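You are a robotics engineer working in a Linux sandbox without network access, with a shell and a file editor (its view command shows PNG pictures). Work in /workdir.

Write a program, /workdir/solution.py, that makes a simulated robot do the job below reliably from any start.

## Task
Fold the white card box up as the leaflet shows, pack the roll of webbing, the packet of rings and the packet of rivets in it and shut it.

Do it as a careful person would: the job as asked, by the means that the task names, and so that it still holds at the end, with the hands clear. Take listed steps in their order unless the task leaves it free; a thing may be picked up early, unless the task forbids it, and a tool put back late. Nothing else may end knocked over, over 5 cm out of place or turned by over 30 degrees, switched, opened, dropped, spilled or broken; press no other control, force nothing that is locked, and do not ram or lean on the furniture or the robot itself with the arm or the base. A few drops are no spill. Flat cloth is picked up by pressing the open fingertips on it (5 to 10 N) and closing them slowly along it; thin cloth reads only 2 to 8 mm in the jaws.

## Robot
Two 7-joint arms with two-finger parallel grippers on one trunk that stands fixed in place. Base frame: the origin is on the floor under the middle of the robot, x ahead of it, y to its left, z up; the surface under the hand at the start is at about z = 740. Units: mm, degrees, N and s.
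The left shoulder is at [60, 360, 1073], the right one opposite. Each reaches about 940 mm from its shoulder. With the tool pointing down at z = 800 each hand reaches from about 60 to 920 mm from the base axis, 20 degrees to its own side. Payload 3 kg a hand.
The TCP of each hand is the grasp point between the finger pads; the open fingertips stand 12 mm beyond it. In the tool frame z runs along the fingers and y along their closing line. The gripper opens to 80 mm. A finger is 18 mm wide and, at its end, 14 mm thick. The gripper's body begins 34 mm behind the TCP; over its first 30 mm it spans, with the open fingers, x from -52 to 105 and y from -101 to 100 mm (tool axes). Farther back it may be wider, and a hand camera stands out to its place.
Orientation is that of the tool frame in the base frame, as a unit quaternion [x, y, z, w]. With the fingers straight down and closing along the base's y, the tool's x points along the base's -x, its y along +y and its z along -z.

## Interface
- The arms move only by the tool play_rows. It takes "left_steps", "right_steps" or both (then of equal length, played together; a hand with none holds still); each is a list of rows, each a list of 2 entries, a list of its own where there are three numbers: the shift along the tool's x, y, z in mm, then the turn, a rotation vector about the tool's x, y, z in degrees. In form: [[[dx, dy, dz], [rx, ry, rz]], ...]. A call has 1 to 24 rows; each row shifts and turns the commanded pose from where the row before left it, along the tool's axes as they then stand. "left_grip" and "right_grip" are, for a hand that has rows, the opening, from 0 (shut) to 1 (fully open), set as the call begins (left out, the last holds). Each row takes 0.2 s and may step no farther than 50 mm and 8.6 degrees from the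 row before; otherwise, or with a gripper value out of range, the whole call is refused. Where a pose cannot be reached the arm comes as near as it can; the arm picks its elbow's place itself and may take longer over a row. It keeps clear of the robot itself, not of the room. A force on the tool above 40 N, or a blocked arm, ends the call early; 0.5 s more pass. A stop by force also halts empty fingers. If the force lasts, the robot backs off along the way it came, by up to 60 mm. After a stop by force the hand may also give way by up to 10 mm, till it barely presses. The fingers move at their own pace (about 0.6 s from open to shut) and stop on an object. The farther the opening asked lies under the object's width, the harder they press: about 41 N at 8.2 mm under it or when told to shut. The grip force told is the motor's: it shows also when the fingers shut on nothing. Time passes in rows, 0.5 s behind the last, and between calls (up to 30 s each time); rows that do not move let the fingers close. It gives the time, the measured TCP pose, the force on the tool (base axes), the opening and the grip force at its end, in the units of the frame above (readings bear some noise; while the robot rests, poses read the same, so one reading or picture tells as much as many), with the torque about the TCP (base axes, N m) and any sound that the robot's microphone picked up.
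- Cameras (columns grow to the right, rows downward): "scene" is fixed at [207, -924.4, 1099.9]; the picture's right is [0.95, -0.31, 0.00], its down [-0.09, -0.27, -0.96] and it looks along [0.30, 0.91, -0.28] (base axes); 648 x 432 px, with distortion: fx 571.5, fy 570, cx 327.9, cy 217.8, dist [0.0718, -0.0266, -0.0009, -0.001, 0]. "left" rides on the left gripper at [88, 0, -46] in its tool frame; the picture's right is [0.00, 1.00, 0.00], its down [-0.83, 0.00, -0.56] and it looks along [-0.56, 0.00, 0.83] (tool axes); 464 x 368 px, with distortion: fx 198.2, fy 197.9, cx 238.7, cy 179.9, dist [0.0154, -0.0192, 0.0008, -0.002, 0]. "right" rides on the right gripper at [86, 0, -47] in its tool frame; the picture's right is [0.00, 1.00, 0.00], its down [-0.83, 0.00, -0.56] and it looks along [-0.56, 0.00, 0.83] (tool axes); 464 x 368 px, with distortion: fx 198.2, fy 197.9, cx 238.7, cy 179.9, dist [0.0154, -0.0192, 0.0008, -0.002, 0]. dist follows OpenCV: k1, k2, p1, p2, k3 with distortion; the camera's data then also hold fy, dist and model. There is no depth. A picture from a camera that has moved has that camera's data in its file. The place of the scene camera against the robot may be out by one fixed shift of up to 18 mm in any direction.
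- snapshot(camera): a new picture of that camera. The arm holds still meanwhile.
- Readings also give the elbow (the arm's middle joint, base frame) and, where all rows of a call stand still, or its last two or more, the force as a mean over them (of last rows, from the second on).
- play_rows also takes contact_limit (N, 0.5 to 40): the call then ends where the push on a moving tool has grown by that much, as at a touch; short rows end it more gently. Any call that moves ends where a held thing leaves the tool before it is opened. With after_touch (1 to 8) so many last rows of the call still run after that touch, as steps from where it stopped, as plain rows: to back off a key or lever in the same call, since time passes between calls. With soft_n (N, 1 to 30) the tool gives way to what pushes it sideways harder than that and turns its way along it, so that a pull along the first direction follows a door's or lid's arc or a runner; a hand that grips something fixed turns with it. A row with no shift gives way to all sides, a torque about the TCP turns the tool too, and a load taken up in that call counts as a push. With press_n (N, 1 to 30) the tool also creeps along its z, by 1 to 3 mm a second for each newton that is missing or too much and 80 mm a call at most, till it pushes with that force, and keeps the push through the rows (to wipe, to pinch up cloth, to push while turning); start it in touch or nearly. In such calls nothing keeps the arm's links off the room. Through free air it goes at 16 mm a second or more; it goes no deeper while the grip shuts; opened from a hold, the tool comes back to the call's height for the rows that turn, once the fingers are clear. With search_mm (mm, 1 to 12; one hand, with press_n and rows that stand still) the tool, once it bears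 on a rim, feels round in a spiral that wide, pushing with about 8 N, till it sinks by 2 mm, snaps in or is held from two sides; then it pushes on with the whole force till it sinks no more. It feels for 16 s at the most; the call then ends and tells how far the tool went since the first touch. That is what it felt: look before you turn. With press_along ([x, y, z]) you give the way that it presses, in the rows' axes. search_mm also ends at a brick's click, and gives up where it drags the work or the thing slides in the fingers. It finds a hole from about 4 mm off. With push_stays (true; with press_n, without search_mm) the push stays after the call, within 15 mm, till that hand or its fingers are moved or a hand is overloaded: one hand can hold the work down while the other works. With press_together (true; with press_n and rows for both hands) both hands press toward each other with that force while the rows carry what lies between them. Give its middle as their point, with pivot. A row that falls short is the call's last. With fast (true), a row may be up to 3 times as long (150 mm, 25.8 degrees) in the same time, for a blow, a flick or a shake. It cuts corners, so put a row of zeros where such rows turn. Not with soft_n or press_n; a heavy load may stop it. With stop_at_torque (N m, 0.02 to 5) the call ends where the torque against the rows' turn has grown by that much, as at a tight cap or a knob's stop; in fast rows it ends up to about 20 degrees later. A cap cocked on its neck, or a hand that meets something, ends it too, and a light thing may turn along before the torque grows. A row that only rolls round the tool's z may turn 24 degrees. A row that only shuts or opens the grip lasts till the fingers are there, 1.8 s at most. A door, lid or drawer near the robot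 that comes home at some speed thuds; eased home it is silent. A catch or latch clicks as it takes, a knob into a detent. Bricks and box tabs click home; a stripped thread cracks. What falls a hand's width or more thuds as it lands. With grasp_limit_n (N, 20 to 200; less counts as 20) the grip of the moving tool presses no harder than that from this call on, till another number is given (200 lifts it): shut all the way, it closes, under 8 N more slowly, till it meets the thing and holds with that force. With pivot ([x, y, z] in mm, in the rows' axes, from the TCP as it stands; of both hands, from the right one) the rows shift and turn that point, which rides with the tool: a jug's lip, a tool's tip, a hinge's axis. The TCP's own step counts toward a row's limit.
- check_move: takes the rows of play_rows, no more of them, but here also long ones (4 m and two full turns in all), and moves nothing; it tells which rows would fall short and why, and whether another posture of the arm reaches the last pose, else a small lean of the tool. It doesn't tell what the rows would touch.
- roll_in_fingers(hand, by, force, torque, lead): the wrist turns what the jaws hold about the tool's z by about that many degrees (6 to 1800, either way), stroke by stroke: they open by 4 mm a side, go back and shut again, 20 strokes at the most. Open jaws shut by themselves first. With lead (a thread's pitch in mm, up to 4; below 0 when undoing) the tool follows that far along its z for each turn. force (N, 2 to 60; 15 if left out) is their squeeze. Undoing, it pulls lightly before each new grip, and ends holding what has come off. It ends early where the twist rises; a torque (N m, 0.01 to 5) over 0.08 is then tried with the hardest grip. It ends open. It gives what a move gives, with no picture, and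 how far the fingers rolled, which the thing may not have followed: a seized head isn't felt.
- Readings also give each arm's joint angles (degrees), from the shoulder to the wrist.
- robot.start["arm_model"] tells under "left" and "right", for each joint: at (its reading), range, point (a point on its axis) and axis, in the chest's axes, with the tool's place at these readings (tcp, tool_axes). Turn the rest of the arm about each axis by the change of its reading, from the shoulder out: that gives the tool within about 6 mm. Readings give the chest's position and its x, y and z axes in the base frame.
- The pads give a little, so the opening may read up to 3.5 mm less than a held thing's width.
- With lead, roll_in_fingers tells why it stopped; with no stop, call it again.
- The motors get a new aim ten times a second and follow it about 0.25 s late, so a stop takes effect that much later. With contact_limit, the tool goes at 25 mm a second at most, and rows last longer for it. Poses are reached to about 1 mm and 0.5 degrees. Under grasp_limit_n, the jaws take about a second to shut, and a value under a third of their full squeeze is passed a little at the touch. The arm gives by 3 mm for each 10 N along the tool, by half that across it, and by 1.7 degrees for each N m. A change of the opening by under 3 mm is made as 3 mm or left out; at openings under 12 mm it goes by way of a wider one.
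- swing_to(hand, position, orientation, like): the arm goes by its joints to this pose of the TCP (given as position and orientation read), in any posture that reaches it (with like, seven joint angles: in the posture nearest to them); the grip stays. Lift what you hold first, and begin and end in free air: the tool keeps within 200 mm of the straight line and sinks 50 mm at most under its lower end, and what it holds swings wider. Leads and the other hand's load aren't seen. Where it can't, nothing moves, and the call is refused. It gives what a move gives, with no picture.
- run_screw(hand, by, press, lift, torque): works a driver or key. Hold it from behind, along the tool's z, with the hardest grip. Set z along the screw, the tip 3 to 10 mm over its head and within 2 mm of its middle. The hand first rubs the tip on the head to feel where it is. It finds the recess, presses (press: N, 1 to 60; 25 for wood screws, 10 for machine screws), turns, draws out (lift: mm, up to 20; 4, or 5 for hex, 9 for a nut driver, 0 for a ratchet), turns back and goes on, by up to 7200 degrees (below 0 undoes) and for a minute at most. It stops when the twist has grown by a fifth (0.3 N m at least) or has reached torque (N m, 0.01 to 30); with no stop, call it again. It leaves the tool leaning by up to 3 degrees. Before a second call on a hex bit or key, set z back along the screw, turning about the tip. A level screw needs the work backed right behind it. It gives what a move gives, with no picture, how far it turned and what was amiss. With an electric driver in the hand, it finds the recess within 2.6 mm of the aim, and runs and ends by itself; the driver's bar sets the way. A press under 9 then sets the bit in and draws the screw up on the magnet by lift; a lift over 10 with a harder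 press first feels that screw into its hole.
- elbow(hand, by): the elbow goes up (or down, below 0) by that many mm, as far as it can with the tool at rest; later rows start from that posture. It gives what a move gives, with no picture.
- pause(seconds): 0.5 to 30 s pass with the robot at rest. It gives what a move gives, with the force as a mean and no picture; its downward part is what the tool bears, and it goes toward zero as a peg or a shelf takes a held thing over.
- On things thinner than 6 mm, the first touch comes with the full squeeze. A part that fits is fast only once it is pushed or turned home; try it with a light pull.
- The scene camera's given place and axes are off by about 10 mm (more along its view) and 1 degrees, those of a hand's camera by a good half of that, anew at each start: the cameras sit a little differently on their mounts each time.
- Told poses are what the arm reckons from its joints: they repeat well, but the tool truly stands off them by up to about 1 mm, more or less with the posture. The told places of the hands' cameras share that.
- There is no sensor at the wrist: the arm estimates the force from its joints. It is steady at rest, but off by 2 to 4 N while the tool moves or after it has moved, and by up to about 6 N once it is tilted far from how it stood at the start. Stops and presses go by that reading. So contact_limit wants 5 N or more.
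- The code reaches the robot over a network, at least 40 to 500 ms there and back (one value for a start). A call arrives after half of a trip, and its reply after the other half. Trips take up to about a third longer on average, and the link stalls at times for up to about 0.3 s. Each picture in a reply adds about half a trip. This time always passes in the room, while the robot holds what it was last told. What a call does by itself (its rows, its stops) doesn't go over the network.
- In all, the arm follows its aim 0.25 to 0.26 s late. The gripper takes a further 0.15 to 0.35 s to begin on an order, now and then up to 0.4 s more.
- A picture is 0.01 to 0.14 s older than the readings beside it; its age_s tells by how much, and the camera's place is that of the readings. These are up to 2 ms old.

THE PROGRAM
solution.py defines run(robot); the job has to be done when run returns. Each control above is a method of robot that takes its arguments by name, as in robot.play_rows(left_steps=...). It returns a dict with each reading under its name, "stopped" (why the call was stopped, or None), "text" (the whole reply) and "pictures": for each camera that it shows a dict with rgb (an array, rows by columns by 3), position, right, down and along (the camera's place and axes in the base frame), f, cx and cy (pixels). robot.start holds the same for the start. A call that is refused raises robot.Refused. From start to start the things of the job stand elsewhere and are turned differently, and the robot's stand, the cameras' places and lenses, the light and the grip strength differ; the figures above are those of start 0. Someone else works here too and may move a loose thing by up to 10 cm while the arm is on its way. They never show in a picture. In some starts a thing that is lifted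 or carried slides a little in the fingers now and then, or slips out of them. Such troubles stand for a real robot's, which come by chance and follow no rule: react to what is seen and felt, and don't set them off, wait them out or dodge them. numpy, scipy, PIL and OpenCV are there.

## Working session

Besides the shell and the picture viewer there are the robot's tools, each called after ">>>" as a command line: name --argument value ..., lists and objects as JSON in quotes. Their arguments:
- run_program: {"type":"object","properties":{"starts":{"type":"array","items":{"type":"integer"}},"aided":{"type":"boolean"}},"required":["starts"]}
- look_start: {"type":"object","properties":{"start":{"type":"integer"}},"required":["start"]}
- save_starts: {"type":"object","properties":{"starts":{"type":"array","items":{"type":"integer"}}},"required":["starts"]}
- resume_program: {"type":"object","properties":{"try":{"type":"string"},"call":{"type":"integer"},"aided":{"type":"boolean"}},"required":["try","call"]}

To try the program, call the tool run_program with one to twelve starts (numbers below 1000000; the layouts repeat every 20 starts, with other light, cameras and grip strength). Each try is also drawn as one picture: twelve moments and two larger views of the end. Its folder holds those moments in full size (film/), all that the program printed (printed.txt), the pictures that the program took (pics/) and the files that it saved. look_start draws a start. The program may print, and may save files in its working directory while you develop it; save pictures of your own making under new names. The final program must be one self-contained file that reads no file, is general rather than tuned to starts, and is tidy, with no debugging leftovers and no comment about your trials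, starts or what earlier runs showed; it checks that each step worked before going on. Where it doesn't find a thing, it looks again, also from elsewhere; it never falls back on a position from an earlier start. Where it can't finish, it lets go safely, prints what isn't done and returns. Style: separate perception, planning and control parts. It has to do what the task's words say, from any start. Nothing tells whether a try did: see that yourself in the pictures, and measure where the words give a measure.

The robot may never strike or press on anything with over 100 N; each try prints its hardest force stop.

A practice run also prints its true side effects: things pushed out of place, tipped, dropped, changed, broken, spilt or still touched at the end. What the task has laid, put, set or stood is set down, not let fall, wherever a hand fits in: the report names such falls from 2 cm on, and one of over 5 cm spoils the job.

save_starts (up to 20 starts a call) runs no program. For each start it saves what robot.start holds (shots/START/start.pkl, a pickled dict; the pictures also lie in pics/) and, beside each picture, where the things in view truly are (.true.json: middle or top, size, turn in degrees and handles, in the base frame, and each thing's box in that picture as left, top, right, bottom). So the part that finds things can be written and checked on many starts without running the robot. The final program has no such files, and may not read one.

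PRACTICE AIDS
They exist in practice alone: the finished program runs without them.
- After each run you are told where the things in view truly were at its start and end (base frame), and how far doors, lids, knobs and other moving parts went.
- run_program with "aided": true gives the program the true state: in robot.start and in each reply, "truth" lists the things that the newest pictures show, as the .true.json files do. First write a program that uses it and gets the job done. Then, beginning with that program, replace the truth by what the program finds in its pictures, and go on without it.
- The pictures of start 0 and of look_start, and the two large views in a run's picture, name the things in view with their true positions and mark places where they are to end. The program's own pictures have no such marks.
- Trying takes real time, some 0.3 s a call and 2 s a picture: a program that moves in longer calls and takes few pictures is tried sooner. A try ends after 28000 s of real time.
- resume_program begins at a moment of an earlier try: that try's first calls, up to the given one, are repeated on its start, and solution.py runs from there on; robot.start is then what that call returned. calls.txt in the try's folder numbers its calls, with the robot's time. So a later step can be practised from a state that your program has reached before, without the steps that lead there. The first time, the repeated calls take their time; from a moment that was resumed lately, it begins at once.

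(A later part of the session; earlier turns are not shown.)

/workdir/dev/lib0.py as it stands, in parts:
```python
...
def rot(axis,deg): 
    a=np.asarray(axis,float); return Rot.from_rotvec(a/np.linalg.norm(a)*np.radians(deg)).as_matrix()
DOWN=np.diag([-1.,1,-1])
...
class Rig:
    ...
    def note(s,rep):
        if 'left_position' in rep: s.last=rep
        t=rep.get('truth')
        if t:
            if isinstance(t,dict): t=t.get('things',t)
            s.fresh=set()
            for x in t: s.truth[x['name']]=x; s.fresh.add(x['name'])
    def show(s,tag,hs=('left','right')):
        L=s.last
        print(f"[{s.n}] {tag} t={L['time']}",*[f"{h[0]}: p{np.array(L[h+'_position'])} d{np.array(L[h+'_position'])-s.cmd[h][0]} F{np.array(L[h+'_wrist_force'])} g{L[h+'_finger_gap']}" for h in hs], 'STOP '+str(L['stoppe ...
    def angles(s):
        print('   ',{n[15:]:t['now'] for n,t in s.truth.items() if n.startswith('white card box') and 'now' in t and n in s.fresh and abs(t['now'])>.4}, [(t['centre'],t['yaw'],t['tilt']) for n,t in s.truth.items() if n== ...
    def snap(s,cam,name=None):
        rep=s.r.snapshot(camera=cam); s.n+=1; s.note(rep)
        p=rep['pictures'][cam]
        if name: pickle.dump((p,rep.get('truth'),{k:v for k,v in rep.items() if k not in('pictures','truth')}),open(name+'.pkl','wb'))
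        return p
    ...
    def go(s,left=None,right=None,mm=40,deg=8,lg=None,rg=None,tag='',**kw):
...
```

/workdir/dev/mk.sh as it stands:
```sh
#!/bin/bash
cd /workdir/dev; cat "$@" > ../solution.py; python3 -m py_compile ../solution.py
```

>>> run_program --starts '[0]' --aided true

```text
start 0: the program ran to its end; ended at 79 s after 27 calls; force stops 0; side effects: set box back is still touched; picture: runs/004_start0/film.png
truly, at the start (base frame, mm): white card box middle [493.0, -49.0, 741.0], turned 0.0 degrees; roll of webbing middle [401.0, -391.0, 750.0], turned 9.0 degrees; white card box inside top [493.0, -48.0, 743.0], turned 0.0 degrees; packet of rings middle [683.0, -334.0, 750.0], turned 109.0 degrees; packet of rivets middle [546.0, 404.0, 750.0], turned -165.0 degrees; white card box lid middle [493.0, 170.0, 741.0], turned to 0.0 degrees (shut 90.0, open 0.0); white card box back wall middle [493.0, 63.0, 741.0], turned to -0.0 degrees (shut 90.0, open 0.0); white card box right lid wing middle [600.0, 173.0, 741.0], turned to 0.0 degrees (shut 90.0, open 0.0); white card box right back ear middle [610.0, 62.0, 741.0], turned to 0.0 degrees (shut 90.0, open 0.0); white card box left lid wing middle [386.0, 173.0, 741.0], turned to 0.0 degrees (shut 90.0, open 0.0); white card box lid flap middle [494.0, 272.0, 741.0], turned to 0.0 degrees (shut 90.0, open 0.0); white card box left back ear middle [376.0, 63.0, 741.0], turned to 0.0 degrees (shut 90.0, open 0.0); white card box inner wall middle [492.0, -219.0, 741.0], turned to -0.0 degrees (shut 90.0, open 0.0); white card box right side middle [610.0, -50.0, 741.0], turned to 0.0 degrees (shut 90.0, open 0.0); white card box wall top middle [492.0, -191.0, 741.0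], turned to -0.0 degrees (shut 90.0, open 0.0); white card box front wall middle [493.0, -162.0, 741.0], turned to -0.0 degrees (shut 90.0, open 0.0)
truly, at the end (base frame, mm): white card box middle [496.0, -50.0, 741.0], turned 0.0 degrees; roll of webbing middle [401.0, -391.0, 750.0], turned 9.0 degrees; white card box inside top [496.0, -48.0, 743.0], turned 0.0 degrees; packet of rings middle [683.0, -334.0, 750.0], turned 109.0 degrees; packet of rivets middle [546.0, 404.0, 750.0], turned -165.0 degrees; white card box back wall middle [496.0, 62.0, 741.0], turned to -0.0 degrees (shut 90.0, open 0.0); white card box left side middle [379.0, -50.0, 742.0], turned to 0.1 degrees (shut 90.0, open 0.0); white card box left front ear middle [380.0, -163.0, 742.0], turned to 0.0 degrees (shut 90.0, open 0.0); white card box right back ear middle [613.0, 62.0, 742.0], turned to 0.0 degrees (shut 90.0, open 0.0); white card box lid middle [495.0, 169.0, 741.0], turned to 0.0 degrees (shut 90.0, open 0.0); white card box left back ear middle [379.0, 61.0, 742.0], turned to 0.0 degrees (shut 90.0, open 0.0); white card box right lid wing middle [602.0, 173.0, 742.0], turned to 0.0 degrees (shut 90.0, open 0.0); white card box right side middle [614.0, -49.0, 742.0], turned to 0.0 degrees (shut 90.0, open 0.0); white card box left lid wing middle [389.0, 172.0, 742.0], turned to 0.0 degrees (shut 90.0, open 0.0); white card box front wall middle [497.0, -162.0, 741.0], turned to -0.0 degrees (shut 90.0, open 0.0); white card box wall top middle [497.0, -191.0, 741.0], turned to -0.0 degrees (shut 90.0, open 0.0)
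truly, parts that move: white card box lid turns from 90 (shut) to 0 (open) degrees: 0 at the start, 0 to 0.1 on the way, 0 at the end; white card box back wall turns from 90 (shut) to 0 (open) degrees: -0 at the start, -0 to -0 on the way, -0 at the end; white card box right lid wing turns from 90 (shut) to 0 (open) degrees: 0 at the start, 0 to 0 on the way, 0 at the end; white card box right back ear turns from 90 (shut) to 0 (open) degrees: 0 at the start, 0 to 0 on the way, 0 at the end; white card box left lid wing turns from 90 (shut) to 0 (open) degrees: 0 at the start, 0 to 0 on the way, 0 at the end; white card box lid flap turns from 90 (shut) to 0 (open) degrees: 0 at the start, 0 to 0 on the way, 0 at the end; white card box left back ear turns from 90 (shut) to 0 (open) degrees: 0 at the start, 0 to 0 on the way, 0 at the end; white card box inner wall turns from 90 (shut) to 0 (open) degrees: -0 at the start, -0 to -0 on the way, -0 at the end
[1]  t=3.7 l: p[512.6  70.9 762.9] d[-0.4 -0.1 -0.1] F[ 0.8 -2.1  0.6] g0.0 r: p[333.2 -78.7 755.8] d[ 0.2  0.3 -0.2] F[-2.4 -1.4  0.2] g0.0  
[2]  t=6.8 r: p[333.5 -79.1 752.5] d[ 0.5 -0.1  2.5] F[-1.6 -1.   1.6] g0.0 STOP row 11 (right hand): the force on the tool changed by as much as was asked; the 
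[3]  t=8.1 r: p[333.5 -79.1 752.5] d[ 0.5 -0.1 -0.5] F[-1.8 -0.5  0.9] g0.0  
[4]  t=11.2 l: p[512.4  70.6 757.4] d[-0.6 -0.4  5.4] F[-1.1 -0.4 10.7] g0.0  
[5]  t=16.0 r: p[343.8 -79.6 752.6] d[-1.2 -0.6 -0.4] F[-2.9  0.8  0.6] g0.0 STOP row 18 (right hand): the force on the tool changed by as much as was asked; the 
[6]  t=17.5 r: p[343.6 -79.5 752.6] d[-0.2  0.1  0. ] F[-2.8  0.6  0.6] g0.0  
[6] both t=17.5 l: p[513.4  70.8 757.5] d[ 0.4 -0.2  5.5] F[ 0.8 -1.2  0.9] g0.0 r: p[343.6 -79.5 752.6] d[-0.2  0.1  0. ] F[-2.8  0.6  0.6] g0.0  
    {} [([495.0, -49.0, 741.0], 0.0, 0)]
48.69999999999999
[8]  t=21.0 r: p[350.7 -78.4 777.5] d[-0.1  0.6  0.4] F[-2.2  1.  -0.8] g0.0  
    {} [([495.0, -49.0, 741.0], 0.0, 0)]
[10]  t=23.8 r: p[372.9 -78.3 788.1] d[0.4 0.7 0.5] F[-2.8 -0.7 -0.9] g0.0  
    {} [([495.0, -49.0, 741.0], 0.0, 0)]
[12]  t=27.1 r: p[354.6 -78.8 765.9] d[0.1 0.2 0.5] F[-1.5 -0.8 -0.1] g0.0  
    {} [([495.0, -49.0, 741.0], 0.0, 0)]
[14]  t=31.0 r: p[392.5 -78.4 793.7] d[0.  0.6 0.7] F[-2.3 -0.1 -2.3] g0.0  
    {} [([496.0, -50.0, 741.0], 0.0, 0)]
[16]  t=35.0 r: p[354.3 -78.8 765.6] d[-0.2  0.2  0.2] F[-1.6 -0.8  0.3] g0.0  
    {} [([496.0, -50.0, 741.0], 0.0, 0)]
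[18]  t=39.9 r: p[412.3 -78.6 787.8] d[-0.2  0.4  0.2] F[-2.7  0.2  0. ] g0.0  
    {} [([496.0, -50.0, 741.0], 0.0, 0)]
[20]  t=44.9 r: p[354.6 -78.8 765. ] d[ 0.1  0.2 -0.4] F[-3.2  0.  -0.6] g0.0  
    {} [([496.0, -50.0, 741.0], 0.0, 0)]
[22]  t=50.9 r: p[427.9 -78.6 772.8] d[ 0.8  0.4 -0.2] F[-2.   1.4  1.1] g0.0  
    {} [([496.0, -50.0, 741.0], 0.0, 0)]
[24]  t=57.0 r: p[354.4 -78.8 765.3] d[-0.1  0.2 -0.1] F[-0.9  1.   0.4] g0.0  
    {} [([496.0, -50.0, 741.0], 0.0, 0)]
    {} [([496.0, -50.0, 741.0], 0.0, 0)]
```

```bash
cd /workdir/dev; cat > e2.py <<'E'
def run(robot):
    g=Rig(robot)
    O=np.array([493,-49,740.]); B=lambda x,y,z:O+[x,y,z]
    RL=rot(X,-20)@rot(Z,90)@DOWN
    g.go(left=[(B(20,120,120),RL),(B(20,120,23),RL)],right=[(B(-160,-30,200),DOWN),(B(-160,-30,16),DOWN)],lg=0,rg=0)
    g.go(left=[(B(20,120,12),None)],mm=1)
    g.note(robot.pause(seconds=1)); g.show('pause',['left'])
    g.go(right=[(B(-160,-30,14),None)]); g.show('plain other',['left'])
    g.go(left=[(None,None)]*2,tag='zero')
    g.go(left=[(B(20,120,11),None)]*2,right=[(B(-160,-30,13.5),None)],tag='1 more')
    g.go(right=[(B(-160,-30,10),None)],mm=.5,contact_limit=5); g.show('touch other',['left'])
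    g.go(right=[(B(-160,-30,13),None)]*2)
    g.go(left=[(None,None)]*3,press_n=20,push_stays=True,press_along=list(RL.T@-Z))
    g.go(right=[(B(-149,-30,13),None)],mm=1)
    g.show('both')
    g.snap('scene','a');g.angles()
    p=g.cmd['right'][0]-O; r0=-91.5-p[0]-9;print(r0)
    def tip(a,r): return B(-91.5-r*np.cos(np.radians(a))-9,-30,13+r*np.sin(np.radians(a)))
    g.go(right=[(tip(a,r0-.5),None) for a in range(3,31,3)])
    g.show('both')
    g.snap('scene','b');g.angles()
    if g.truth['white card box left side']['now']<10: return
    for top in (60,90,120,150):
        g.go(right=[(tip(a,40),None) for a in range(25,top+1,6)]+[(tip(top,40),None)])
        g.snap('scene',f'c{top}');g.angles()
        g.go(right=[(tip(a,40),None) for a in range(top,14,-6)])
        g.snap('scene');g.angles()
    robot.pause(seconds=20)
    g.snap('scene');g.angles()
E
./mk.sh lib0.py e2.py
```

```text
(no output)
```

>>> run_program --starts '[0]' --aided true

```text
start 0: the program ran to its end; ended at 25 s after 13 calls; force stops 0; side effects: set box back is still touched; picture: runs/005_start0/film.png
truly, at the start (base frame, mm): white card box middle [493.0, -49.0, 741.0], turned 0.0 degrees; roll of webbing middle [401.0, -391.0, 750.0], turned 9.0 degrees; white card box inside top [493.0, -48.0, 743.0], turned 0.0 degrees; packet of rings middle [683.0, -334.0, 750.0], turned 109.0 degrees; packet of rivets middle [546.0, 404.0, 750.0], turned -165.0 degrees; white card box lid middle [493.0, 170.0, 741.0], turned to 0.0 degrees (shut 90.0, open 0.0); white card box back wall middle [493.0, 63.0, 741.0], turned to -0.0 degrees (shut 90.0, open 0.0); white card box right lid wing middle [600.0, 173.0, 741.0], turned to 0.0 degrees (shut 90.0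, open 0.0); white card box right back ear middle [610.0, 62.0, 741.0], turned to 0.0 degrees (shut 90.0, open 0.0); white card box left lid wing middle [386.0, 173.0, 741.0], turned to 0.0 degrees (shut 90.0, open 0.0); white card box lid flap middle [494.0, 272.0, 741.0], turned to 0.0 degrees (shut 90.0, open 0.0); white card box left back ear middle [376.0, 63.0, 741.0], turned to 0.0 degrees (shut 90.0, open 0.0); white card box inner wall middle [492.0, -219.0, 741.0], turned to -0.0 degrees (shut 90.0, open 0.0); white card box right side middle [610.0, -50.0, 741.0], turned to 0.0 degrees (shut 90.0, open 0.0); white card box wall top middle [492.0, -191.0, 741.0], turned to -0.0 degrees (shut 90.0, open 0.0); white card box front wall middle [493.0, -162.0, 741.0], turned to -0.0 degrees (shut 90.0, open 0.0)
truly, at the end (base frame, mm): white card box middle [495.0, -50.0, 742.0], turned 0.0 degrees; roll of webbing middle [401.0, -391.0, 750.0], turned 9.0 degrees; white card box inside top [495.0, -48.0, 743.0], turned 0.0 degrees; packet of rings middle [683.0, -334.0, 750.0], turned 109.0 degrees; packet of rivets middle [546.0, 404.0, 750.0], turned -165.0 degrees; white card box back wall middle [495.0, 63.0, 741.0], turned to -0.0 degrees (shut 90.0, open 0.0); white card box left side middle [378.0, -50.0, 742.0], turned to 1.3 degrees (shut 90.0, open 0.0); white card box left front ear middle [378.0, -162.0, 742.0], turned to 0.0 degrees (shut 90.0, open 0.0); white card box right back ear middle [612.0, 62.0, 742.0], turned to 1.4 degrees (shut 90.0, open 0.0); white card box lid middle [494.0, 170.0, 742.0], turned to 0.3 degrees (shut 90.0, open 0.0); white card box right lid wing middle [601.0, 173.0, 742.0], turned to 0.0 degrees (shut 90.0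, open 0.0); white card box left back ear middle [378.0, 62.0, 743.0], turned to 1.3 degrees (shut 90.0, open 0.0); white card box right side middle [612.0, -49.0, 742.0], turned to 0.0 degrees (shut 90.0, open 0.0); white card box left lid wing middle [387.0, 173.0, 742.0], turned to 0.0 degrees (shut 90.0, open 0.0); white card box front wall middle [495.0, -162.0, 742.0], turned to -0.0 degrees (shut 90.0, open 0.0); white card box wall top middle [495.0, -191.0, 742.0], turned to -0.0 degrees (shut 90.0, open 0.0)
truly, parts that move: white card box lid turns from 90 (shut) to 0 (open) degrees: 0 at the start, 0 to 0.3 on the way, 0.3 at the end; white card box back wall turns from 90 (shut) to 0 (open) degrees: -0 at the start, -0 to -0 on the way, -0 at the end; white card box right lid wing turns from 90 (shut) to 0 (open) degrees: 0 at the start, 0 to 0 on the way, 0 at the end; white card box right back ear turns from 90 (shut) to 0 (open) degrees: 0 at the start, 0 to 1.4 on the way, 1.4 at the end; white card box left lid wing turns from 90 (shut) to 0 (open) degrees: 0 at the start, 0 to 0 on the way, 0 at the end; white card box lid flap turns from 90 (shut) to 0 (open) degrees: 0 at the start, 0 to 0 on the way, 0 at the end; white card box left back ear turns from 90 (shut) to 0 (open) degrees: 0 at the start, 0 to 1.3 on the way, 1.3 at the end; white card box inner wall turns from 90 (shut) to 0 (open) degrees: -0 at the start, -0 to -0 on the way, -0 at the end
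[1]  t=3.7 l: p[512.6  70.9 762.9] d[-0.4 -0.1 -0.1] F[ 0.8 -2.1  0.6] g0.0 r: p[333.2 -78.7 755.8] d[ 0.2  0.3 -0.2] F[-2.4 -1.4  0.2] g0.0  
[2]  t=6.8 l: p[512.5  70.8 757.3] d[-0.5 -0.2  5.3] F[-3.1  0.9 13.1] g0.0  
[2] pause t=8.7 l: p[512.5  70.8 757.3] d[-0.5 -0.2  5.3] F[-3.2  0.8 13.3] g0.0  
[3]  t=9.9 r: p[333.3 -78.7 753.8] d[ 0.3  0.3 -0.2] F[-2.2 -0.3  0.5] g0.0  
[3] plain other t=9.9 l: p[512.5  70.8 757.3] d[-0.5 -0.2  5.3] F[-3.2  0.7 13.8] g0.0  
[4] zero t=11.1 l: p[512.5  70.8 757.3] d[-0.5 -0.2  5.3] F[-3.1  0.7 13.3] g0.0  
[5] 1 more t=12.4 l: p[512.5  70.8 757.3] d[-0.5 -0.2  6.3] F[-4.   0.9 15.8] g0.0 r: p[333.2 -78.7 753.9] d[0.2 0.3 0.4] F[-2.  -0.6  0.6] g0.0  
[6]  t=14.2 r: p[333.3 -79.1 752.5] d[ 0.3 -0.1  2.5] F[-2.9 -0.6  0.6] g0.0 STOP row 4 (right hand): the force on the tool changed by as much as was asked; the  
[6] touch other t=14.2 l: p[512.4  70.9 757.5] d[-0.6 -0.1  6.5] F[ 0.9 -0.8  1.8] g0.0 STOP row 4 (right hand): the force on the tool changed by as much as was asked; the  
[7]  t=15.5 r: p[333.4 -79.1 752.5] d[ 0.4 -0.1 -0.5] F[-2.8 -0.4  0.6] g0.0  
[8]  t=17.0 l: p[512.5  70.8 757.2] d[-0.5 -0.2  6.2] F[-4.5  0.5 19.6] g0.0  
[9]  t=20.1 r: p[342.6 -78.9 752.8] d[-1.4  0.1 -0.2] F[-5.5 -1.6  1.4] g0.0  
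[9] both t=20.1 l: p[513.   70.8 757.2] d[0.5 0.  0. ] F[-4.   0.4 19.7] g0.0 r: p[342.6 -78.9 752.8] d[-1.4  0.1 -0.2] F[-5.5 -1.6  1.4] g0.0  
    {} [([494.0, -49.0, 741.0], 0.0, 0)]
48.5
[11]  t=23.7 r: p[351.  -78.8 777.3] d[0.1 0.2 0.3] F[-2.1  0.4 -0.9] g0.0  
[11] both t=23.7 l: p[513.6  70.6 757. ] d[ 1.1 -0.2 -0.2] F[-4.  -0.4 20.8] g0.0 r: p[351.  -78.8 777.3] d[0.1 0.2 0.3] F[-2.1  0.4 -0.9] g0.0  
    {'right back ear': 1.4, 'left back ear': 1.3, 'left side': 1.3} [([495.0, -50.0, 742.0], 0.0, 0)]
```

```bash
cd /workdir/dev; cat > e2.py <<'E'
def run(robot):
    g=Rig(robot)
    O=np.array([493,-49,740.]); B=lambda x,y,z:O+[x,y,z]
    RL=rot(Y,10)@rot(Z,-179)@DOWN
    RR=DOWN
    g.go(left=[(B(40,50,200),rot(Z,-90)@DOWN),(B(40,0,120),RL),(B(40,0,23),RL)],right=[(B(-160,-250,200),DOWN),(B(-160,-250,200),DOWN)],lg=60,rg=0)
    g.go(right=[(B(-160,0,100),DOWN),(B(-160,0,16),DOWN)])
    g.go(left=[(B(40,0,8),None)],right=[(B(-160,0,12.6),None)],mm=1)
    g.go(right=[(B(-149,0,12.6),None)],mm=1)
    g.show('both')
    g.note(robot.pause(seconds=4)); g.show('pause')
    g.go(right=[(B(-147,0,12.6),None)],mm=1)
    g.show('both')
    g.snap('scene','a');g.angles()
    p=g.cmd['right'][0]-O; r0=-91.5-p[0]-9;print(r0)
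    def tip(a,r): return B(-91.5-r*np.cos(np.radians(a))-9,0,12.6+r*np.sin(np.radians(a)))
    for a0 in (0,5,10):
        g.go(right=[(tip(a0+a,r0),None) for a in range(1,6)])
        g.snap('scene',f'b{a0}');g.angles()
    g.go(right=[(tip(a,r0),None) for a in range(18,31,3)])
    g.show('both')
    g.snap('scene','b');g.angles()
    if g.truth['white card box left side']['now']<10: return
    for top in (60,90,120,150):
        g.go(right=[(tip(a,40),None) for a in range(25,top+1,6)]+[(tip(top,40),None)])
        g.snap('scene',f'c{top}');g.angles()
        g.go(right=[(tip(a,40),None) for a in range(top,14,-6)])
        g.snap('scene');g.angles()
    robot.pause(seconds=20)
    g.snap('scene');g.angles()
E
./mk.sh lib0.py e2.py
```

```text
(no output)
```

>>> run_program --starts '[0]' --aided true

```text
start 0: the program ran to its end; ended at 36 s after 16 calls; force stops 1, the hardest at 40 N; side effects: set box is still touched; picture: runs/006_start0/film.png
truly, at the start (base frame, mm): white card box middle [493.0, -49.0, 741.0], turned 0.0 degrees; roll of webbing middle [401.0, -391.0, 750.0], turned 9.0 degrees; white card box inside top [493.0, -48.0, 743.0], turned 0.0 degrees; packet of rings middle [683.0, -334.0, 750.0], turned 109.0 degrees; packet of rivets middle [546.0, 404.0, 750.0], turned -165.0 degrees; white card box lid middle [493.0, 170.0, 741.0], turned to 0.0 degrees (shut 90.0, open 0.0); white card box back wall middle [493.0, 63.0, 741.0], turned to -0.0 degrees (shut 90.0, open 0.0); white card box right lid wing middle [600.0, 173.0, 741.0], turned to 0.0 degrees (shut 90.0, open 0.0); white card box right back ear middle [610.0, 62.0, 741.0], turned to 0.0 degrees (shut 90.0, open 0.0); white card box left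 lid wing middle [386.0, 173.0, 741.0], turned to 0.0 degrees (shut 90.0, open 0.0); white card box lid flap middle [494.0, 272.0, 741.0], turned to 0.0 degrees (shut 90.0, open 0.0); white card box left back ear middle [376.0, 63.0, 741.0], turned to 0.0 degrees (shut 90.0, open 0.0); white card box inner wall middle [492.0, -219.0, 741.0], turned to -0.0 degrees (shut 90.0, open 0.0); white card box right side middle [610.0, -50.0, 741.0], turned to 0.0 degrees (shut 90.0, open 0.0); white card box wall top middle [492.0, -191.0, 741.0], turned to -0.0 degrees (shut 90.0, open 0.0); white card box front wall middle [493.0, -162.0, 741.0], turned to -0.0 degrees (shut 90.0, open 0.0)
truly, at the end (base frame, mm): white card box middle [498.0, -49.0, 741.0], turned 0.0 degrees; roll of webbing middle [401.0, -391.0, 750.0], turned 9.0 degrees; white card box inside top [498.0, -48.0, 743.0], turned 0.0 degrees; packet of rings middle [683.0, -334.0, 750.0], turned 109.0 degrees; packet of rivets middle [546.0, 404.0, 750.0], turned -165.0 degrees; white card box left side middle [381.0, -49.0, 742.0], turned to 0.2 degrees (shut 90.0, open 0.0); white card box right side middle [615.0, -49.0, 742.0], turned to 0.0 degrees (shut 90.0, open 0.0); white card box front wall middle [498.0, -162.0, 742.0], turned to 0.0 degrees (shut 90.0, open 0.0); white card box back wall middle [498.0, 63.0, 741.0], turned to 0.0 degrees (shut 90.0, open 0.0); white card box left back ear middle [381.0, 62.0, 742.0], turned to 0.0 degrees (shut 90.0, open 0.0); white card box left front ear middle [381.0, -162.0, 742.0], turned to 0.0 degrees (shut 90.0, open 0.0); white card box right front ear middle [615.0, -162.0, 742.0], turned to 0.0 degrees (shut 90.0, open 0.0); white card box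 right back ear middle [615.0, 62.0, 742.0], turned to 0.0 degrees (shut 90.0, open 0.0); white card box wall top middle [498.0, -191.0, 742.0], turned to -0.0 degrees (shut 90.0, open 0.0); white card box inner wall middle [498.0, -219.0, 742.0], turned to -0.0 degrees (shut 90.0, open 0.0); white card box lid middle [498.0, 170.0, 741.0], turned to -0.0 degrees (shut 90.0, open 0.0)
truly, parts that move: white card box lid turns from 90 (shut) to 0 (open) degrees: 0 at the start, 0 to 0 on the way, -0 at the end; white card box back wall turns from 90 (shut) to 0 (open) degrees: -0 at the start, -0 to -0 on the way, 0 at the end; white card box right lid wing turns from 90 (shut) to 0 (open) degrees: 0 at the start, 0 to 0 on the way, 0 at the end; white card box right back ear turns from 90 (shut) to 0 (open) degrees: 0 at the start, 0 to 0 on the way, 0 at the end; white card box left lid wing turns from 90 (shut) to 0 (open) degrees: 0 at the start, 0 to 0 on the way, 0 at the end; white card box lid flap turns from 90 (shut) to 0 (open) degrees: 0 at the start, 0 to 0 on the way, 0 at the end; white card box left back ear turns from 90 (shut) to 0 (open) degrees: 0 at the start, 0 to 0 on the way, 0 at the end; white card box inner wall turns from 90 (shut) to 0 (open) degrees: -0 at the start, -0 to -0 on the way, -0 at the end
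[1]  t=6.2 l: p[533.  -49.4 860.7] d[ 0.  -0.4  0.7] F[ 0.9 -0.8  0.3] g60.0 r: p[ 332.8 -298.8  939.7] d[-0.2  0.2 -0.3] F[-1.4 -0.8  0.9] g0.0  
[2]  t=7.8 l: p[532.1 -50.1 763.9] d[-0.9 -1.1  0.9] F[ 0.9 -1.2  1.4] g60.0 r: p[ 332.6 -298.8  939.9] d[-0.4  0.2 -0.1] F[-1.7 -0.8  0.2] g0.0  
[3]  t=11.4 r: p[332.5 -49.3 755.4] d[-0.5 -0.3 -0.6] F[-2.2  0.2 -0.3] g0.0  
[4]  t=15.3 l: p[532.8 -50.  756.2] d[-0.2 -1.   8.2] F[-6.3  3.9 19.3] g59.8 r: p[332.8 -49.4 752.7] d[-0.2 -0.4  0.1] F[-2.3  0.7 -0.9] g0.0  
[5]  t=18.1 r: p[340.5 -49.6 752. ] d[-3.5 -0.6 -0.6] F[-2.8  0.5 -0.9] g10.0 STOP row 10 (right hand): the force on the tool passed its limit at 40 N (the readin 
[5] both t=18.1 l: p[532.9 -50.2 756.5] d[-0.1 -1.2  8.5] F[ 0.1 -0.5  3.8] g60.0 r: p[340.5 -49.6 752. ] d[0. 0. 0.] F[-2.8  0.5 -0.9] g10.0 STOP row 10 (right hand): the force on the tool passed its limit at 40 N (the readin 
[5] pause t=23.1 l: p[532.9 -50.2 756.5] d[-0.1 -1.2  8.5] F[ 1.3 -1.5  1.5] g60.0 r: p[341.5 -49.7 752.1] d[ 1.  -0.1  0.1] F[-1.6  0.8 -0.1] g0.0  
[6]  t=25.2 r: p[346.  -49.1 752.8] d[ 0.  -0.1  0.2] F[-3.2  0.6  0. ] g0.0  
[6] both t=25.2 l: p[533.1 -50.1 756.5] d[ 0.1 -1.1  8.5] F[ 1.9 -0.9  1.6] g60.0 r: p[346.  -49.1 752.8] d[ 0.  -0.1  0.2] F[-3.2  0.6  0. ] g0.0  
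    {} [([497.0, -49.0, 741.0], 0.0, 0)]
46.5
[8]  t=27.8 r: p[346.5 -49.6 756.6] d[ 0.3 -0.6 -0.1] F[-2.2  0.2  0.4] g0.0  
    {} [([498.0, -49.0, 741.0], 0.0, 0)]
[10]  t=30.2 r: p[346.8 -48.7 761.3] d[0.1 0.3 0.6] F[-1.8 -0.4 -1.5] g0.0  
    {} [([498.0, -49.0, 741.0], 0.0, 0)]
[12]  t=32.7 r: p[347.6 -49.  765.2] d[0.  0.  0.6] F[-0.8 -0.3 -2.9] g0.0  
    {} [([498.0, -49.0, 741.0], 0.0, 0)]
[14]  t=35.4 r: p[352.3 -49.  775.9] d[0.1 0.  0. ] F[-3.3 -0.5 -1.9] g0.0  
[14] both t=35.4 l: p[532.9 -50.1 756.5] d[-0.1 -1.1  8.5] F[ 0.8 -0.9  2.2] g60.0 r: p[352.3 -49.  775.9] d[0.1 0.  0. ] F[-3.3 -0.5 -1.9] g0.0  
    {} [([498.0, -49.0, 741.0], 0.0, 0)]
```

```bash
cd /workdir/dev; cat > e2.py <<'E'
def run(robot):
    g=Rig(robot)
    O=np.array([493,-49,740.]); B=lambda x,y,z:O+[x,y,z]
    RL=rot(Y,10)@rot(Z,-179)@DOWN
    g.go(left=[(B(40,50,200),rot(Z,-90)@DOWN),(B(40,0,120),RL),(B(40,0,23),RL)],right=[(B(-160,-250,200),DOWN),(B(-160,-250,200),DOWN)],lg=60,rg=0)
    g.go(right=[(B(-160,0,100),DOWN),(B(-160,0,16),DOWN)])
    z=13.4
    g.go(left=[(B(40,0,7),None)],right=[(B(-155,0,z),None)],mm=1)
    for x in np.arange(-154,-147.9,1):
        r=g.go(right=[(B(x,0,z),None)]*3)
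        if r['stopped']: return
    g.show('both')
    g.snap('scene','a');g.angles()
    p=g.cmd['right'][0]-O; r0=-91.5-p[0]-9;print(r0)
    def tip(a,r): return B(-91.5-r*np.cos(np.radians(a))-9,0,z+r*np.sin(np.radians(a)))
    for a0 in (0,3,6,9):
        g.go(right=[(tip(a0+a,r0),None) for a in range(1,4)])
        g.snap('scene',f'b{a0}');g.angles()
    g.go(right=[(tip(a,r0),None) for a in range(15,31,3)])
    g.show('both')
    g.snap('scene','b');g.angles()
    if g.truth['white card box left side']['now']<10: return
    for top in (60,90,120,150):
        g.go(right=[(tip(a,40),None) for a in range(25,top+1,6)]+[(tip(top,40),None)])
        g.snap('scene',f'c{top}');g.angles()
        g.go(right=[(tip(a,40),None) for a in range(top,14,-6)])
        g.snap('scene');g.angles()
    robot.pause(seconds=20)
    g.snap('scene');g.angles()
E
./mk.sh lib0.py e2.py
```

```text
(no output)
```

>>> run_program --starts '[0]' --aided true

```text
start 0: the program ran to its end; ended at 38 s after 22 calls; force stops 0; side effects: set box is still touched; picture: runs/007_start0/film.png
truly, at the start (base frame, mm): white card box middle [493.0, -49.0, 741.0], turned 0.0 degrees; roll of webbing middle [401.0, -391.0, 750.0], turned 9.0 degrees; white card box inside top [493.0, -48.0, 743.0], turned 0.0 degrees; packet of rings middle [683.0, -334.0, 750.0], turned 109.0 degrees; packet of rivets middle [546.0, 404.0, 750.0], turned -165.0 degrees; white card box lid middle [493.0, 170.0, 741.0], turned to 0.0 degrees (shut 90.0, open 0.0); white card box back wall middle [493.0, 63.0, 741.0], turned to -0.0 degrees (shut 90.0, open 0.0); white card box right lid wing middle [600.0, 173.0, 741.0], turned to 0.0 degrees (shut 90.0, open 0.0); white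 card box right back ear middle [610.0, 62.0, 741.0], turned to 0.0 degrees (shut 90.0, open 0.0); white card box left lid wing middle [386.0, 173.0, 741.0], turned to 0.0 degrees (shut 90.0, open 0.0); white card box lid flap middle [494.0, 272.0, 741.0], turned to 0.0 degrees (shut 90.0, open 0.0); white card box left back ear middle [376.0, 63.0, 741.0], turned to 0.0 degrees (shut 90.0, open 0.0); white card box inner wall middle [492.0, -219.0, 741.0], turned to -0.0 degrees (shut 90.0, open 0.0); white card box right side middle [610.0, -50.0, 741.0], turned to 0.0 degrees (shut 90.0, open 0.0); white card box wall top middle [492.0, -191.0, 741.0], turned to -0.0 degrees (shut 90.0, open 0.0); white card box front wall middle [493.0, -162.0, 741.0], turned to -0.0 degrees (shut 90.0, open 0.0)
truly, at the end (base frame, mm): white card box middle [495.0, -50.0, 741.0], turned 0.0 degrees; roll of webbing middle [401.0, -391.0, 750.0], turned 9.0 degrees; white card box inside top [495.0, -49.0, 743.0], turned 0.0 degrees; packet of rings middle [683.0, -334.0, 750.0], turned 109.0 degrees; packet of rivets middle [546.0, 404.0, 750.0], turned -165.0 degrees; white card box left side middle [378.0, -50.0, 742.0], turned to 1.3 degrees (shut 90.0, open 0.0); white card box right side middle [612.0, -51.0, 741.0], turned to 0.0 degrees (shut 90.0, open 0.0); white card box front wall middle [495.0, -163.0, 741.0], turned to 0.0 degrees (shut 90.0, open 0.0); white card box left back ear middle [378.0, 62.0, 742.0], turned to 0.0 degrees (shut 90.0, open 0.0); white card box back wall middle [495.0, 62.0, 741.0], turned to 0.0 degrees (shut 90.0, open 0.0); white card box left front ear middle [378.0, -162.0, 742.0], turned to 0.0 degrees (shut 90.0, open 0.0); white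 card box right front ear middle [612.0, -163.0, 742.0], turned to 0.0 degrees (shut 90.0, open 0.0); white card box right back ear middle [612.0, 61.0, 741.0], turned to 0.0 degrees (shut 90.0, open 0.0); white card box wall top middle [494.0, -191.0, 742.0], turned to -0.0 degrees (shut 90.0, open 0.0); white card box inner wall middle [494.0, -220.0, 742.0], turned to -0.0 degrees (shut 90.0, open 0.0); white card box lid middle [496.0, 169.0, 742.0], turned to -0.0 degrees (shut 90.0, open 0.0)
truly, parts that move: white card box lid turns from 90 (shut) to 0 (open) degrees: 0 at the start, 0 to 0 on the way, -0 at the end; white card box back wall turns from 90 (shut) to 0 (open) degrees: -0 at the start, -0 to -0 on the way, 0 at the end; white card box right lid wing turns from 90 (shut) to 0 (open) degrees: 0 at the start, 0 to 0 on the way, 0 at the end; white card box right back ear turns from 90 (shut) to 0 (open) degrees: 0 at the start, 0 to 0 on the way, 0 at the end; white card box left lid wing turns from 90 (shut) to 0 (open) degrees: 0 at the start, 0 to 0 on the way, 0 at the end; white card box lid flap turns from 90 (shut) to 0 (open) degrees: 0 at the start, 0 to 0 on the way, 0 at the end; white card box left back ear turns from 90 (shut) to 0 (open) degrees: 0 at the start, 0 to 0 on the way, 0 at the end; white card box inner wall turns from 90 (shut) to 0 (open) degrees: -0 at the start, -0 to -0 on the way, -0 at the end
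[1]  t=6.2 l: p[533.  -49.4 860.7] d[ 0.  -0.4  0.7] F[ 0.9 -0.8  0.3] g60.0 r: p[ 332.8 -298.8  939.7] d[-0.2  0.2 -0.3] F[-1.4 -0.8  0.9] g0.0  
[2]  t=7.8 l: p[532.1 -50.1 763.9] d[-0.9 -1.1  0.9] F[ 0.9 -1.2  1.4] g60.0 r: p[ 332.6 -298.8  939.9] d[-0.4  0.2 -0.1] F[-1.7 -0.8  0.2] g0.0  
[3]  t=11.4 r: p[332.5 -49.3 755.4] d[-0.5 -0.3 -0.6] F[-2.2  0.2 -0.3] g0.0  
[4]  t=15.5 l: p[532.8 -50.1 756.1] d[-0.2 -1.1  9.1] F[-7.3  4.3 21.9] g60.0 r: p[337.7 -49.  753.6] d[-0.3  0.   0.2] F[-3.4 -0.7  0.6] g0.0  
[5]  t=17.0 r: p[338.2 -49.1 753.8] d[-0.8 -0.1  0.4] F[-3.3 -0.6  1.1] g0.0  
[6]  t=18.6 r: p[339.7 -49.  753.2] d[-0.3  0.  -0.2] F[-3.3 -1.   1.1] g0.0  
[7]  t=20.1 r: p[340.3 -49.  753.5] d[-0.7  0.   0.1] F[-3.1 -0.6  0.9] g0.0  
[8]  t=21.6 r: p[341.7 -49.1 754. ] d[-0.3 -0.1  0.6] F[-3.1  0.8  0.5] g0.0  
[9]  t=23.2 r: p[342.5 -49.7 753.5] d[-0.5 -0.7  0.1] F[-4.1  0.5 -0.3] g0.0  
[10]  t=24.6 r: p[342.9 -49.3 753.5] d[-1.1 -0.3  0.1] F[-4.7 -0.4  0.4] g0.0  
[11]  t=26.2 r: p[343.5 -48.9 753.4] d[-1.5  0.1  0. ] F[-7.1  0.1  0.4] g0.0  
[11] both t=26.2 l: p[534.3 -50.5 756.1] d[ 1.3 -1.5  9.1] F[-3.   1.8 19.8] g60.0 r: p[343.5 -48.9 753.4] d[-1.5  0.1  0. ] F[-7.1  0.1  0.4] g0.0  
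    {} [([495.0, -50.0, 741.0], 0.0, 0)]
47.5
[13]  t=28.3 r: p[343.5 -49.1 755.3] d[-1.6 -0.1 -0.6] F[-5.4  0.7  0.2] g0.0  
    {'left side': 2.1} [([495.0, -50.0, 741.0], 0.0, 0)]
[15]  t=30.4 r: p[345.7 -48.9 758.2] d[ 0.4  0.1 -0.2] F[-2.9  0.2 -0.4] g0.0  
    {'left side': 1.3} [([495.0, -50.0, 741.0], 0.0, 0)]
[17]  t=32.4 r: p[345.6 -49.1 760.6] d[ 0.  -0.1 -0.2] F[-2.6 -0.3 -1. ] g0.0  
    {'left side': 1.3} [([495.0, -50.0, 741.0], 0.0, 0)]
[19]  t=34.6 r: p[346.  -49.2 763.2] d[-0.  -0.2 -0.1] F[-2.8 -0.6 -0.4] g0.0  
    {'left side': 1.3} [([495.0, -50.0, 741.0], 0.0, 0)]
[21]  t=37.2 r: p[351.2 -48.9 776.8] d[-0.2  0.1 -0.4] F[-1.2  0.8 -0.7] g0.0  
[21] both t=37.2 l: p[534.5 -50.6 756.1] d[ 1.5 -1.6  9.1] F[-2.5  1.7 19.1] g60.0 r: p[351.2 -48.9 776.8] d[-0.2  0.1 -0.4] F[-1.2  0.8 -0.7] g0.0  
    {'left side': 1.3} [([495.0, -50.0, 741.0], 0.0, 0)]
```

```bash
cd /workdir/dev; cat > e2.py <<'E'
def run(robot):
    g=Rig(robot)
    O=np.array([493,-49,740.]); B=lambda x,y,z:O+[x,y,z]
    RL=rot(Y,20)@rot(Z,-179)@DOWN
    RR=rot(Y,-4)@rot(Z,90)@DOWN
    E=lambda x,z:(B(x,0,z)-RR@[0,40,12],RR)
    g.go(left=[(B(70,50,200),rot(Z,-90)@DOWN),(B(70,0,120),RL),(B(70,0,23),RL)],right=[(B(-160,-250,200),RR),(B(-160,-250,200),RR)],lg=60,rg=80)
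    g.go(right=[E(-150,90),E(-150,6)])
    z=1.7
    g.go(left=[(B(70,0,9),None)],right=[E(-146,z)],mm=1)
    for x in (-143,-140,-137):
        r=g.go(right=[E(x,z)],mm=1)
        if r['stopped']: return
    g.show('both')
    g.snap('scene','a');g.angles();g.snap('right','ar')
    r0=137-91.5
    def tip(a,r): return E(-91.5-r*np.cos(np.radians(a)),z+r*np.sin(np.radians(a)))
    for a0 in (0,3,6,9):
        g.go(right=[tip(a0+a,r0) for a in range(1,4)])
        g.snap('scene',f'b{a0}');g.angles()
    g.go(right=[tip(a,r0) for a in range(15,31,3)])
    g.show('both')
    g.snap('scene','b');g.angles()
    if g.truth['white card box left side']['now']<10: return
    g.go(right=[E(-150,25)]);g.snap('scene');g.angles()
E
./mk.sh lib0.py e2.py
```

```text
(no output)
```

>>> run_program --starts '[0]' --aided true

```text
start 0: the program ran to its end; ended at 33 s after 21 calls; force stops 0; side effects: set box is still touched; picture: runs/008_start0/film.png
truly, at the start (base frame, mm): white card box middle [493.0, -49.0, 741.0], turned 0.0 degrees; roll of webbing middle [401.0, -391.0, 750.0], turned 9.0 degrees; white card box inside top [493.0, -48.0, 743.0], turned 0.0 degrees; packet of rings middle [683.0, -334.0, 750.0], turned 109.0 degrees; packet of rivets middle [546.0, 404.0, 750.0], turned -165.0 degrees; white card box lid middle [493.0, 170.0, 741.0], turned to 0.0 degrees (shut 90.0, open 0.0); white card box back wall middle [493.0, 63.0, 741.0], turned to -0.0 degrees (shut 90.0, open 0.0); white card box right lid wing middle [600.0, 173.0, 741.0], turned to 0.0 degrees (shut 90.0, open 0.0); white card box right back ear middle [610.0, 62.0, 741.0], turned to 0.0 degrees (shut 90.0, open 0.0); white card box left lid wing middle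 [386.0, 173.0, 741.0], turned to 0.0 degrees (shut 90.0, open 0.0); white card box lid flap middle [494.0, 272.0, 741.0], turned to 0.0 degrees (shut 90.0, open 0.0); white card box left back ear middle [376.0, 63.0, 741.0], turned to 0.0 degrees (shut 90.0, open 0.0); white card box inner wall middle [492.0, -219.0, 741.0], turned to -0.0 degrees (shut 90.0, open 0.0); white card box right side middle [610.0, -50.0, 741.0], turned to 0.0 degrees (shut 90.0, open 0.0); white card box wall top middle [492.0, -191.0, 741.0], turned to -0.0 degrees (shut 90.0, open 0.0); white card box front wall middle [493.0, -162.0, 741.0], turned to -0.0 degrees (shut 90.0, open 0.0)
truly, at the end (base frame, mm): white card box middle [497.0, -50.0, 741.0], turned 0.0 degrees; roll of webbing middle [401.0, -391.0, 750.0], turned 9.0 degrees; white card box inside top [497.0, -48.0, 743.0], turned 0.0 degrees; packet of rings middle [683.0, -334.0, 750.0], turned 109.0 degrees; packet of rivets middle [546.0, 404.0, 750.0], turned -165.0 degrees; white card box left side middle [379.0, -49.0, 742.0], turned to -0.0 degrees (shut 90.0, open 0.0); white card box right side middle [614.0, -50.0, 742.0], turned to 1.1 degrees (shut 90.0, open 0.0); white card box left front ear middle [379.0, -162.0, 742.0], turned to 0.2 degrees (shut 90.0, open 0.0); white card box left back ear middle [380.0, 63.0, 741.0], turned to 0.0 degrees (shut 90.0, open 0.0); white card box right back ear middle [614.0, 61.0, 742.0], turned to 0.1 degrees (shut 90.0, open 0.0); white card box right front ear middle [613.0, -163.0, 742.0], turned to 0.0 degrees (shut 90.0, open 0.0); white card box front wall middle [496.0, -162.0, 742.0], turned to 0.0 degrees (shut 90.0, open 0.0); white card box back wall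 middle [497.0, 62.0, 741.0], turned to 0.1 degrees (shut 90.0, open 0.0); white card box wall top middle [496.0, -191.0, 742.0], turned to -0.0 degrees (shut 90.0, open 0.0); white card box inner wall middle [496.0, -219.0, 742.0], turned to -0.0 degrees (shut 90.0, open 0.0); white card box left lid wing middle [391.0, 173.0, 742.0], turned to -0.0 degrees (shut 90.0, open 0.0)
truly, parts that move: white card box lid turns from 90 (shut) to 0 (open) degrees: 0 at the start, 0 to 0 on the way, 0 at the end; white card box back wall turns from 90 (shut) to 0 (open) degrees: -0 at the start, -0 to 1.1 on the way, 0.1 at the end; white card box right lid wing turns from 90 (shut) to 0 (open) degrees: 0 at the start, 0 to 0.4 on the way, 0.4 at the end; white card box right back ear turns from 90 (shut) to 0 (open) degrees: 0 at the start, 0 to 0.1 on the way, 0.1 at the end; white card box left lid wing turns from 90 (shut) to 0 (open) degrees: 0 at the start, 0 to 0 on the way, -0 at the end; white card box lid flap turns from 90 (shut) to 0 (open) degrees: 0 at the start, 0 to 0 on the way, 0 at the end; white card box left back ear turns from 90 (shut) to 0 (open) degrees: 0 at the start, 0 to 0 on the way, 0 at the end; white card box inner wall turns from 90 (shut) to 0 (open) degrees: -0 at the start, -0 to -0 on the way, -0 at the end
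[1]  t=5.9 l: p[562.1 -48.8 859.8] d[-0.9  0.2 -0.2] F[ 0.2 -1.   0.2] g60.0 r: p[ 332.9 -298.8  940.5] d[-0.1  0.2  0.5] F[-2.6 -1.   0.4] g80.0  
[2]  t=7.5 l: p[562.7 -49.9 763.5] d[-0.3 -0.9  0.5] F[ 0.  -0.6  0.2] g60.0 r: p[ 332.8 -298.9  940.5] d[-0.2  0.1  0.5] F[-2.7 -1.2 -0.1] g80.0  
[3]  t=10.7 r: p[381.1 -48.8 760.8] d[-1.   0.2  0. ] F[-2.2  1.   0.6] g80.0  
[4]  t=14.5 l: p[562.9 -49.9 757.2] d[-0.1 -0.9  8.2] F[-4.3  3.6 15.8] g59.8 r: p[385.4 -49.  756.5] d[-0.7  0.   0. ] F[-2.4  0.9 -1.1] g80.0  
[5]  t=16.1 r: p[388.7 -48.8 756.5] d[-0.4  0.2  0. ] F[-2.7  0.2 -0.5] g80.0  
[6]  t=17.5 r: p[390.6 -48.9 756.3] d[-1.5  0.1 -0.2] F[-5.9  0.  -0.5] g80.0  
[7]  t=19.0 r: p[391.7 -48.5 755.8] d[-3.4  0.5 -0.7] F[-9.  -0.5 -0.1] g80.0  
[7] both t=19.0 l: p[564.5 -50.4 757.3] d[ 1.5 -1.4  8.3] F[ 0.6  1.2 13.9] g59.8 r: p[391.7 -48.5 755.8] d[-3.4  0.5 -0.7] F[-9.  -0.5 -0.1] g80.0  
    {} [([495.0, -50.0, 741.0], 0.0, 0)]
[10]  t=21.7 r: p[392.2 -48.5 757.1] d[-2.9  0.5 -1.7] F[-9.5  0.8 -1.6] g80.0  
    {'left side': 2.2} [([495.0, -50.0, 741.0], 0.0, 0)]
[12]  t=23.9 r: p[392.6 -49.  759.8] d[-2.7  0.  -1.4] F[-10.    0.7  -2.5] g80.0  
    {'left side': 4.2} [([496.0, -50.0, 742.0], 0.0, 0)]
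[14]  t=26.1 r: p[392.9 -48.6 762.1] d[-2.7  0.4 -1.5] F[-10.4   0.8  -2.4] g80.0  
    {'right side': 0.5, 'left side': 4.8} [([496.0, -50.0, 742.0], 0.0, 0)]
[16]  t=28.2 r: p[393.3 -48.8 764.2] d[-2.8  0.2 -1.7] F[-10.4   0.3  -1.7] g80.0  
    {'right side': 0.9, 'left side': 5.4} [([496.0, -50.0, 743.0], 0.0, 1)]
[18]  t=30.9 r: p[395.7 -48.8 778.3] d[-5.5  0.2 -0.9] F[-15.    0.7  -3.7] g80.0  
[18] both t=30.9 l: p[566.9 -50.3 758.1] d[ 3.9 -1.3  9.1] F[ 5.4 -0.7 15. ] g60.0 r: p[395.7 -48.8 778.3] d[-5.5  0.2 -0.9] F[-15.    0.7  -3.7] g80.0  
    {'back wall': 1.1, 'right side': 3.4, 'left side': 10.3} [([497.0, -50.0, 747.0], 0.0, 3)]
[20]  t=32.5 r: p[381.4 -49.6 779.5] d[-0.7 -0.6 -0.3] F[-0.4 -0.5 -2.6] g80.0  
    {'right side': 1.1} [([497.0, -50.0, 741.0], 0.0, 0)]
```

```bash
cd /workdir/dev; cat > e2.py <<'E'
def run(robot):
    g=Rig(robot)
    O=np.array([493,-49,740.]); B=lambda x,y,z:O+[x,y,z]
    RL=rot(Y,35)@rot(Z,-179)@DOWN
    RR=lambda l:rot(Y,-l)@rot(Z,90)@DOWN
    E=lambda x,z,l=4:(B(x,0,z)-RR(l)@[0,30,12],RR(l))
    g.go(left=[(B(70,50,200),rot(Z,-90)@DOWN),(B(50,0,120),RL),(B(30,0,23),RL)],right=[(B(-160,-250,200),RR(4)),(B(-160,-250,200),RR(4))],lg=60,rg=60)
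    g.go(right=[E(-150,90),E(-150,6)])
    z=1.7
    g.go(left=[(B(30,0,8),None)],right=[E(-146,z)],mm=1)
    g.go(right=[E(-138,z)],mm=1)
    r0=138-91.5
    def tip(a,r,l=4): return E(-91.5-r*np.cos(np.radians(a)),z+r*np.sin(np.radians(a)),l)
    g.go(right=[tip(a,r0) for a in range(2,13,2)]);g.show('both')
    g.snap('scene','b');g.angles()
    g.go(right=[tip(a,r0+1,4+(a-12)*1.5) for a in range(14,31,2)]);g.show('both')
    g.snap('scene','c');g.angles()
    if g.truth['white card box left side']['now']<10: return
    g.go(right=[tip(30,42,31)],mm=1);g.snap('scene');g.angles()
    for top in (45,60,90,120,150):
        g.go(right=[tip(a,36,31) for a in range(25,top+1,6)]+[tip(top,36,31)])
        g.snap('scene',f'c{top}');g.angles()
        g.go(right=[tip(a,36,31) for a in range(top,17,-6)])
        g.snap('scene');g.angles()
    robot.pause(seconds=20)
    g.snap('scene');g.angles()
E
./mk.sh lib0.py e2.py
```

```text
(no output)
```

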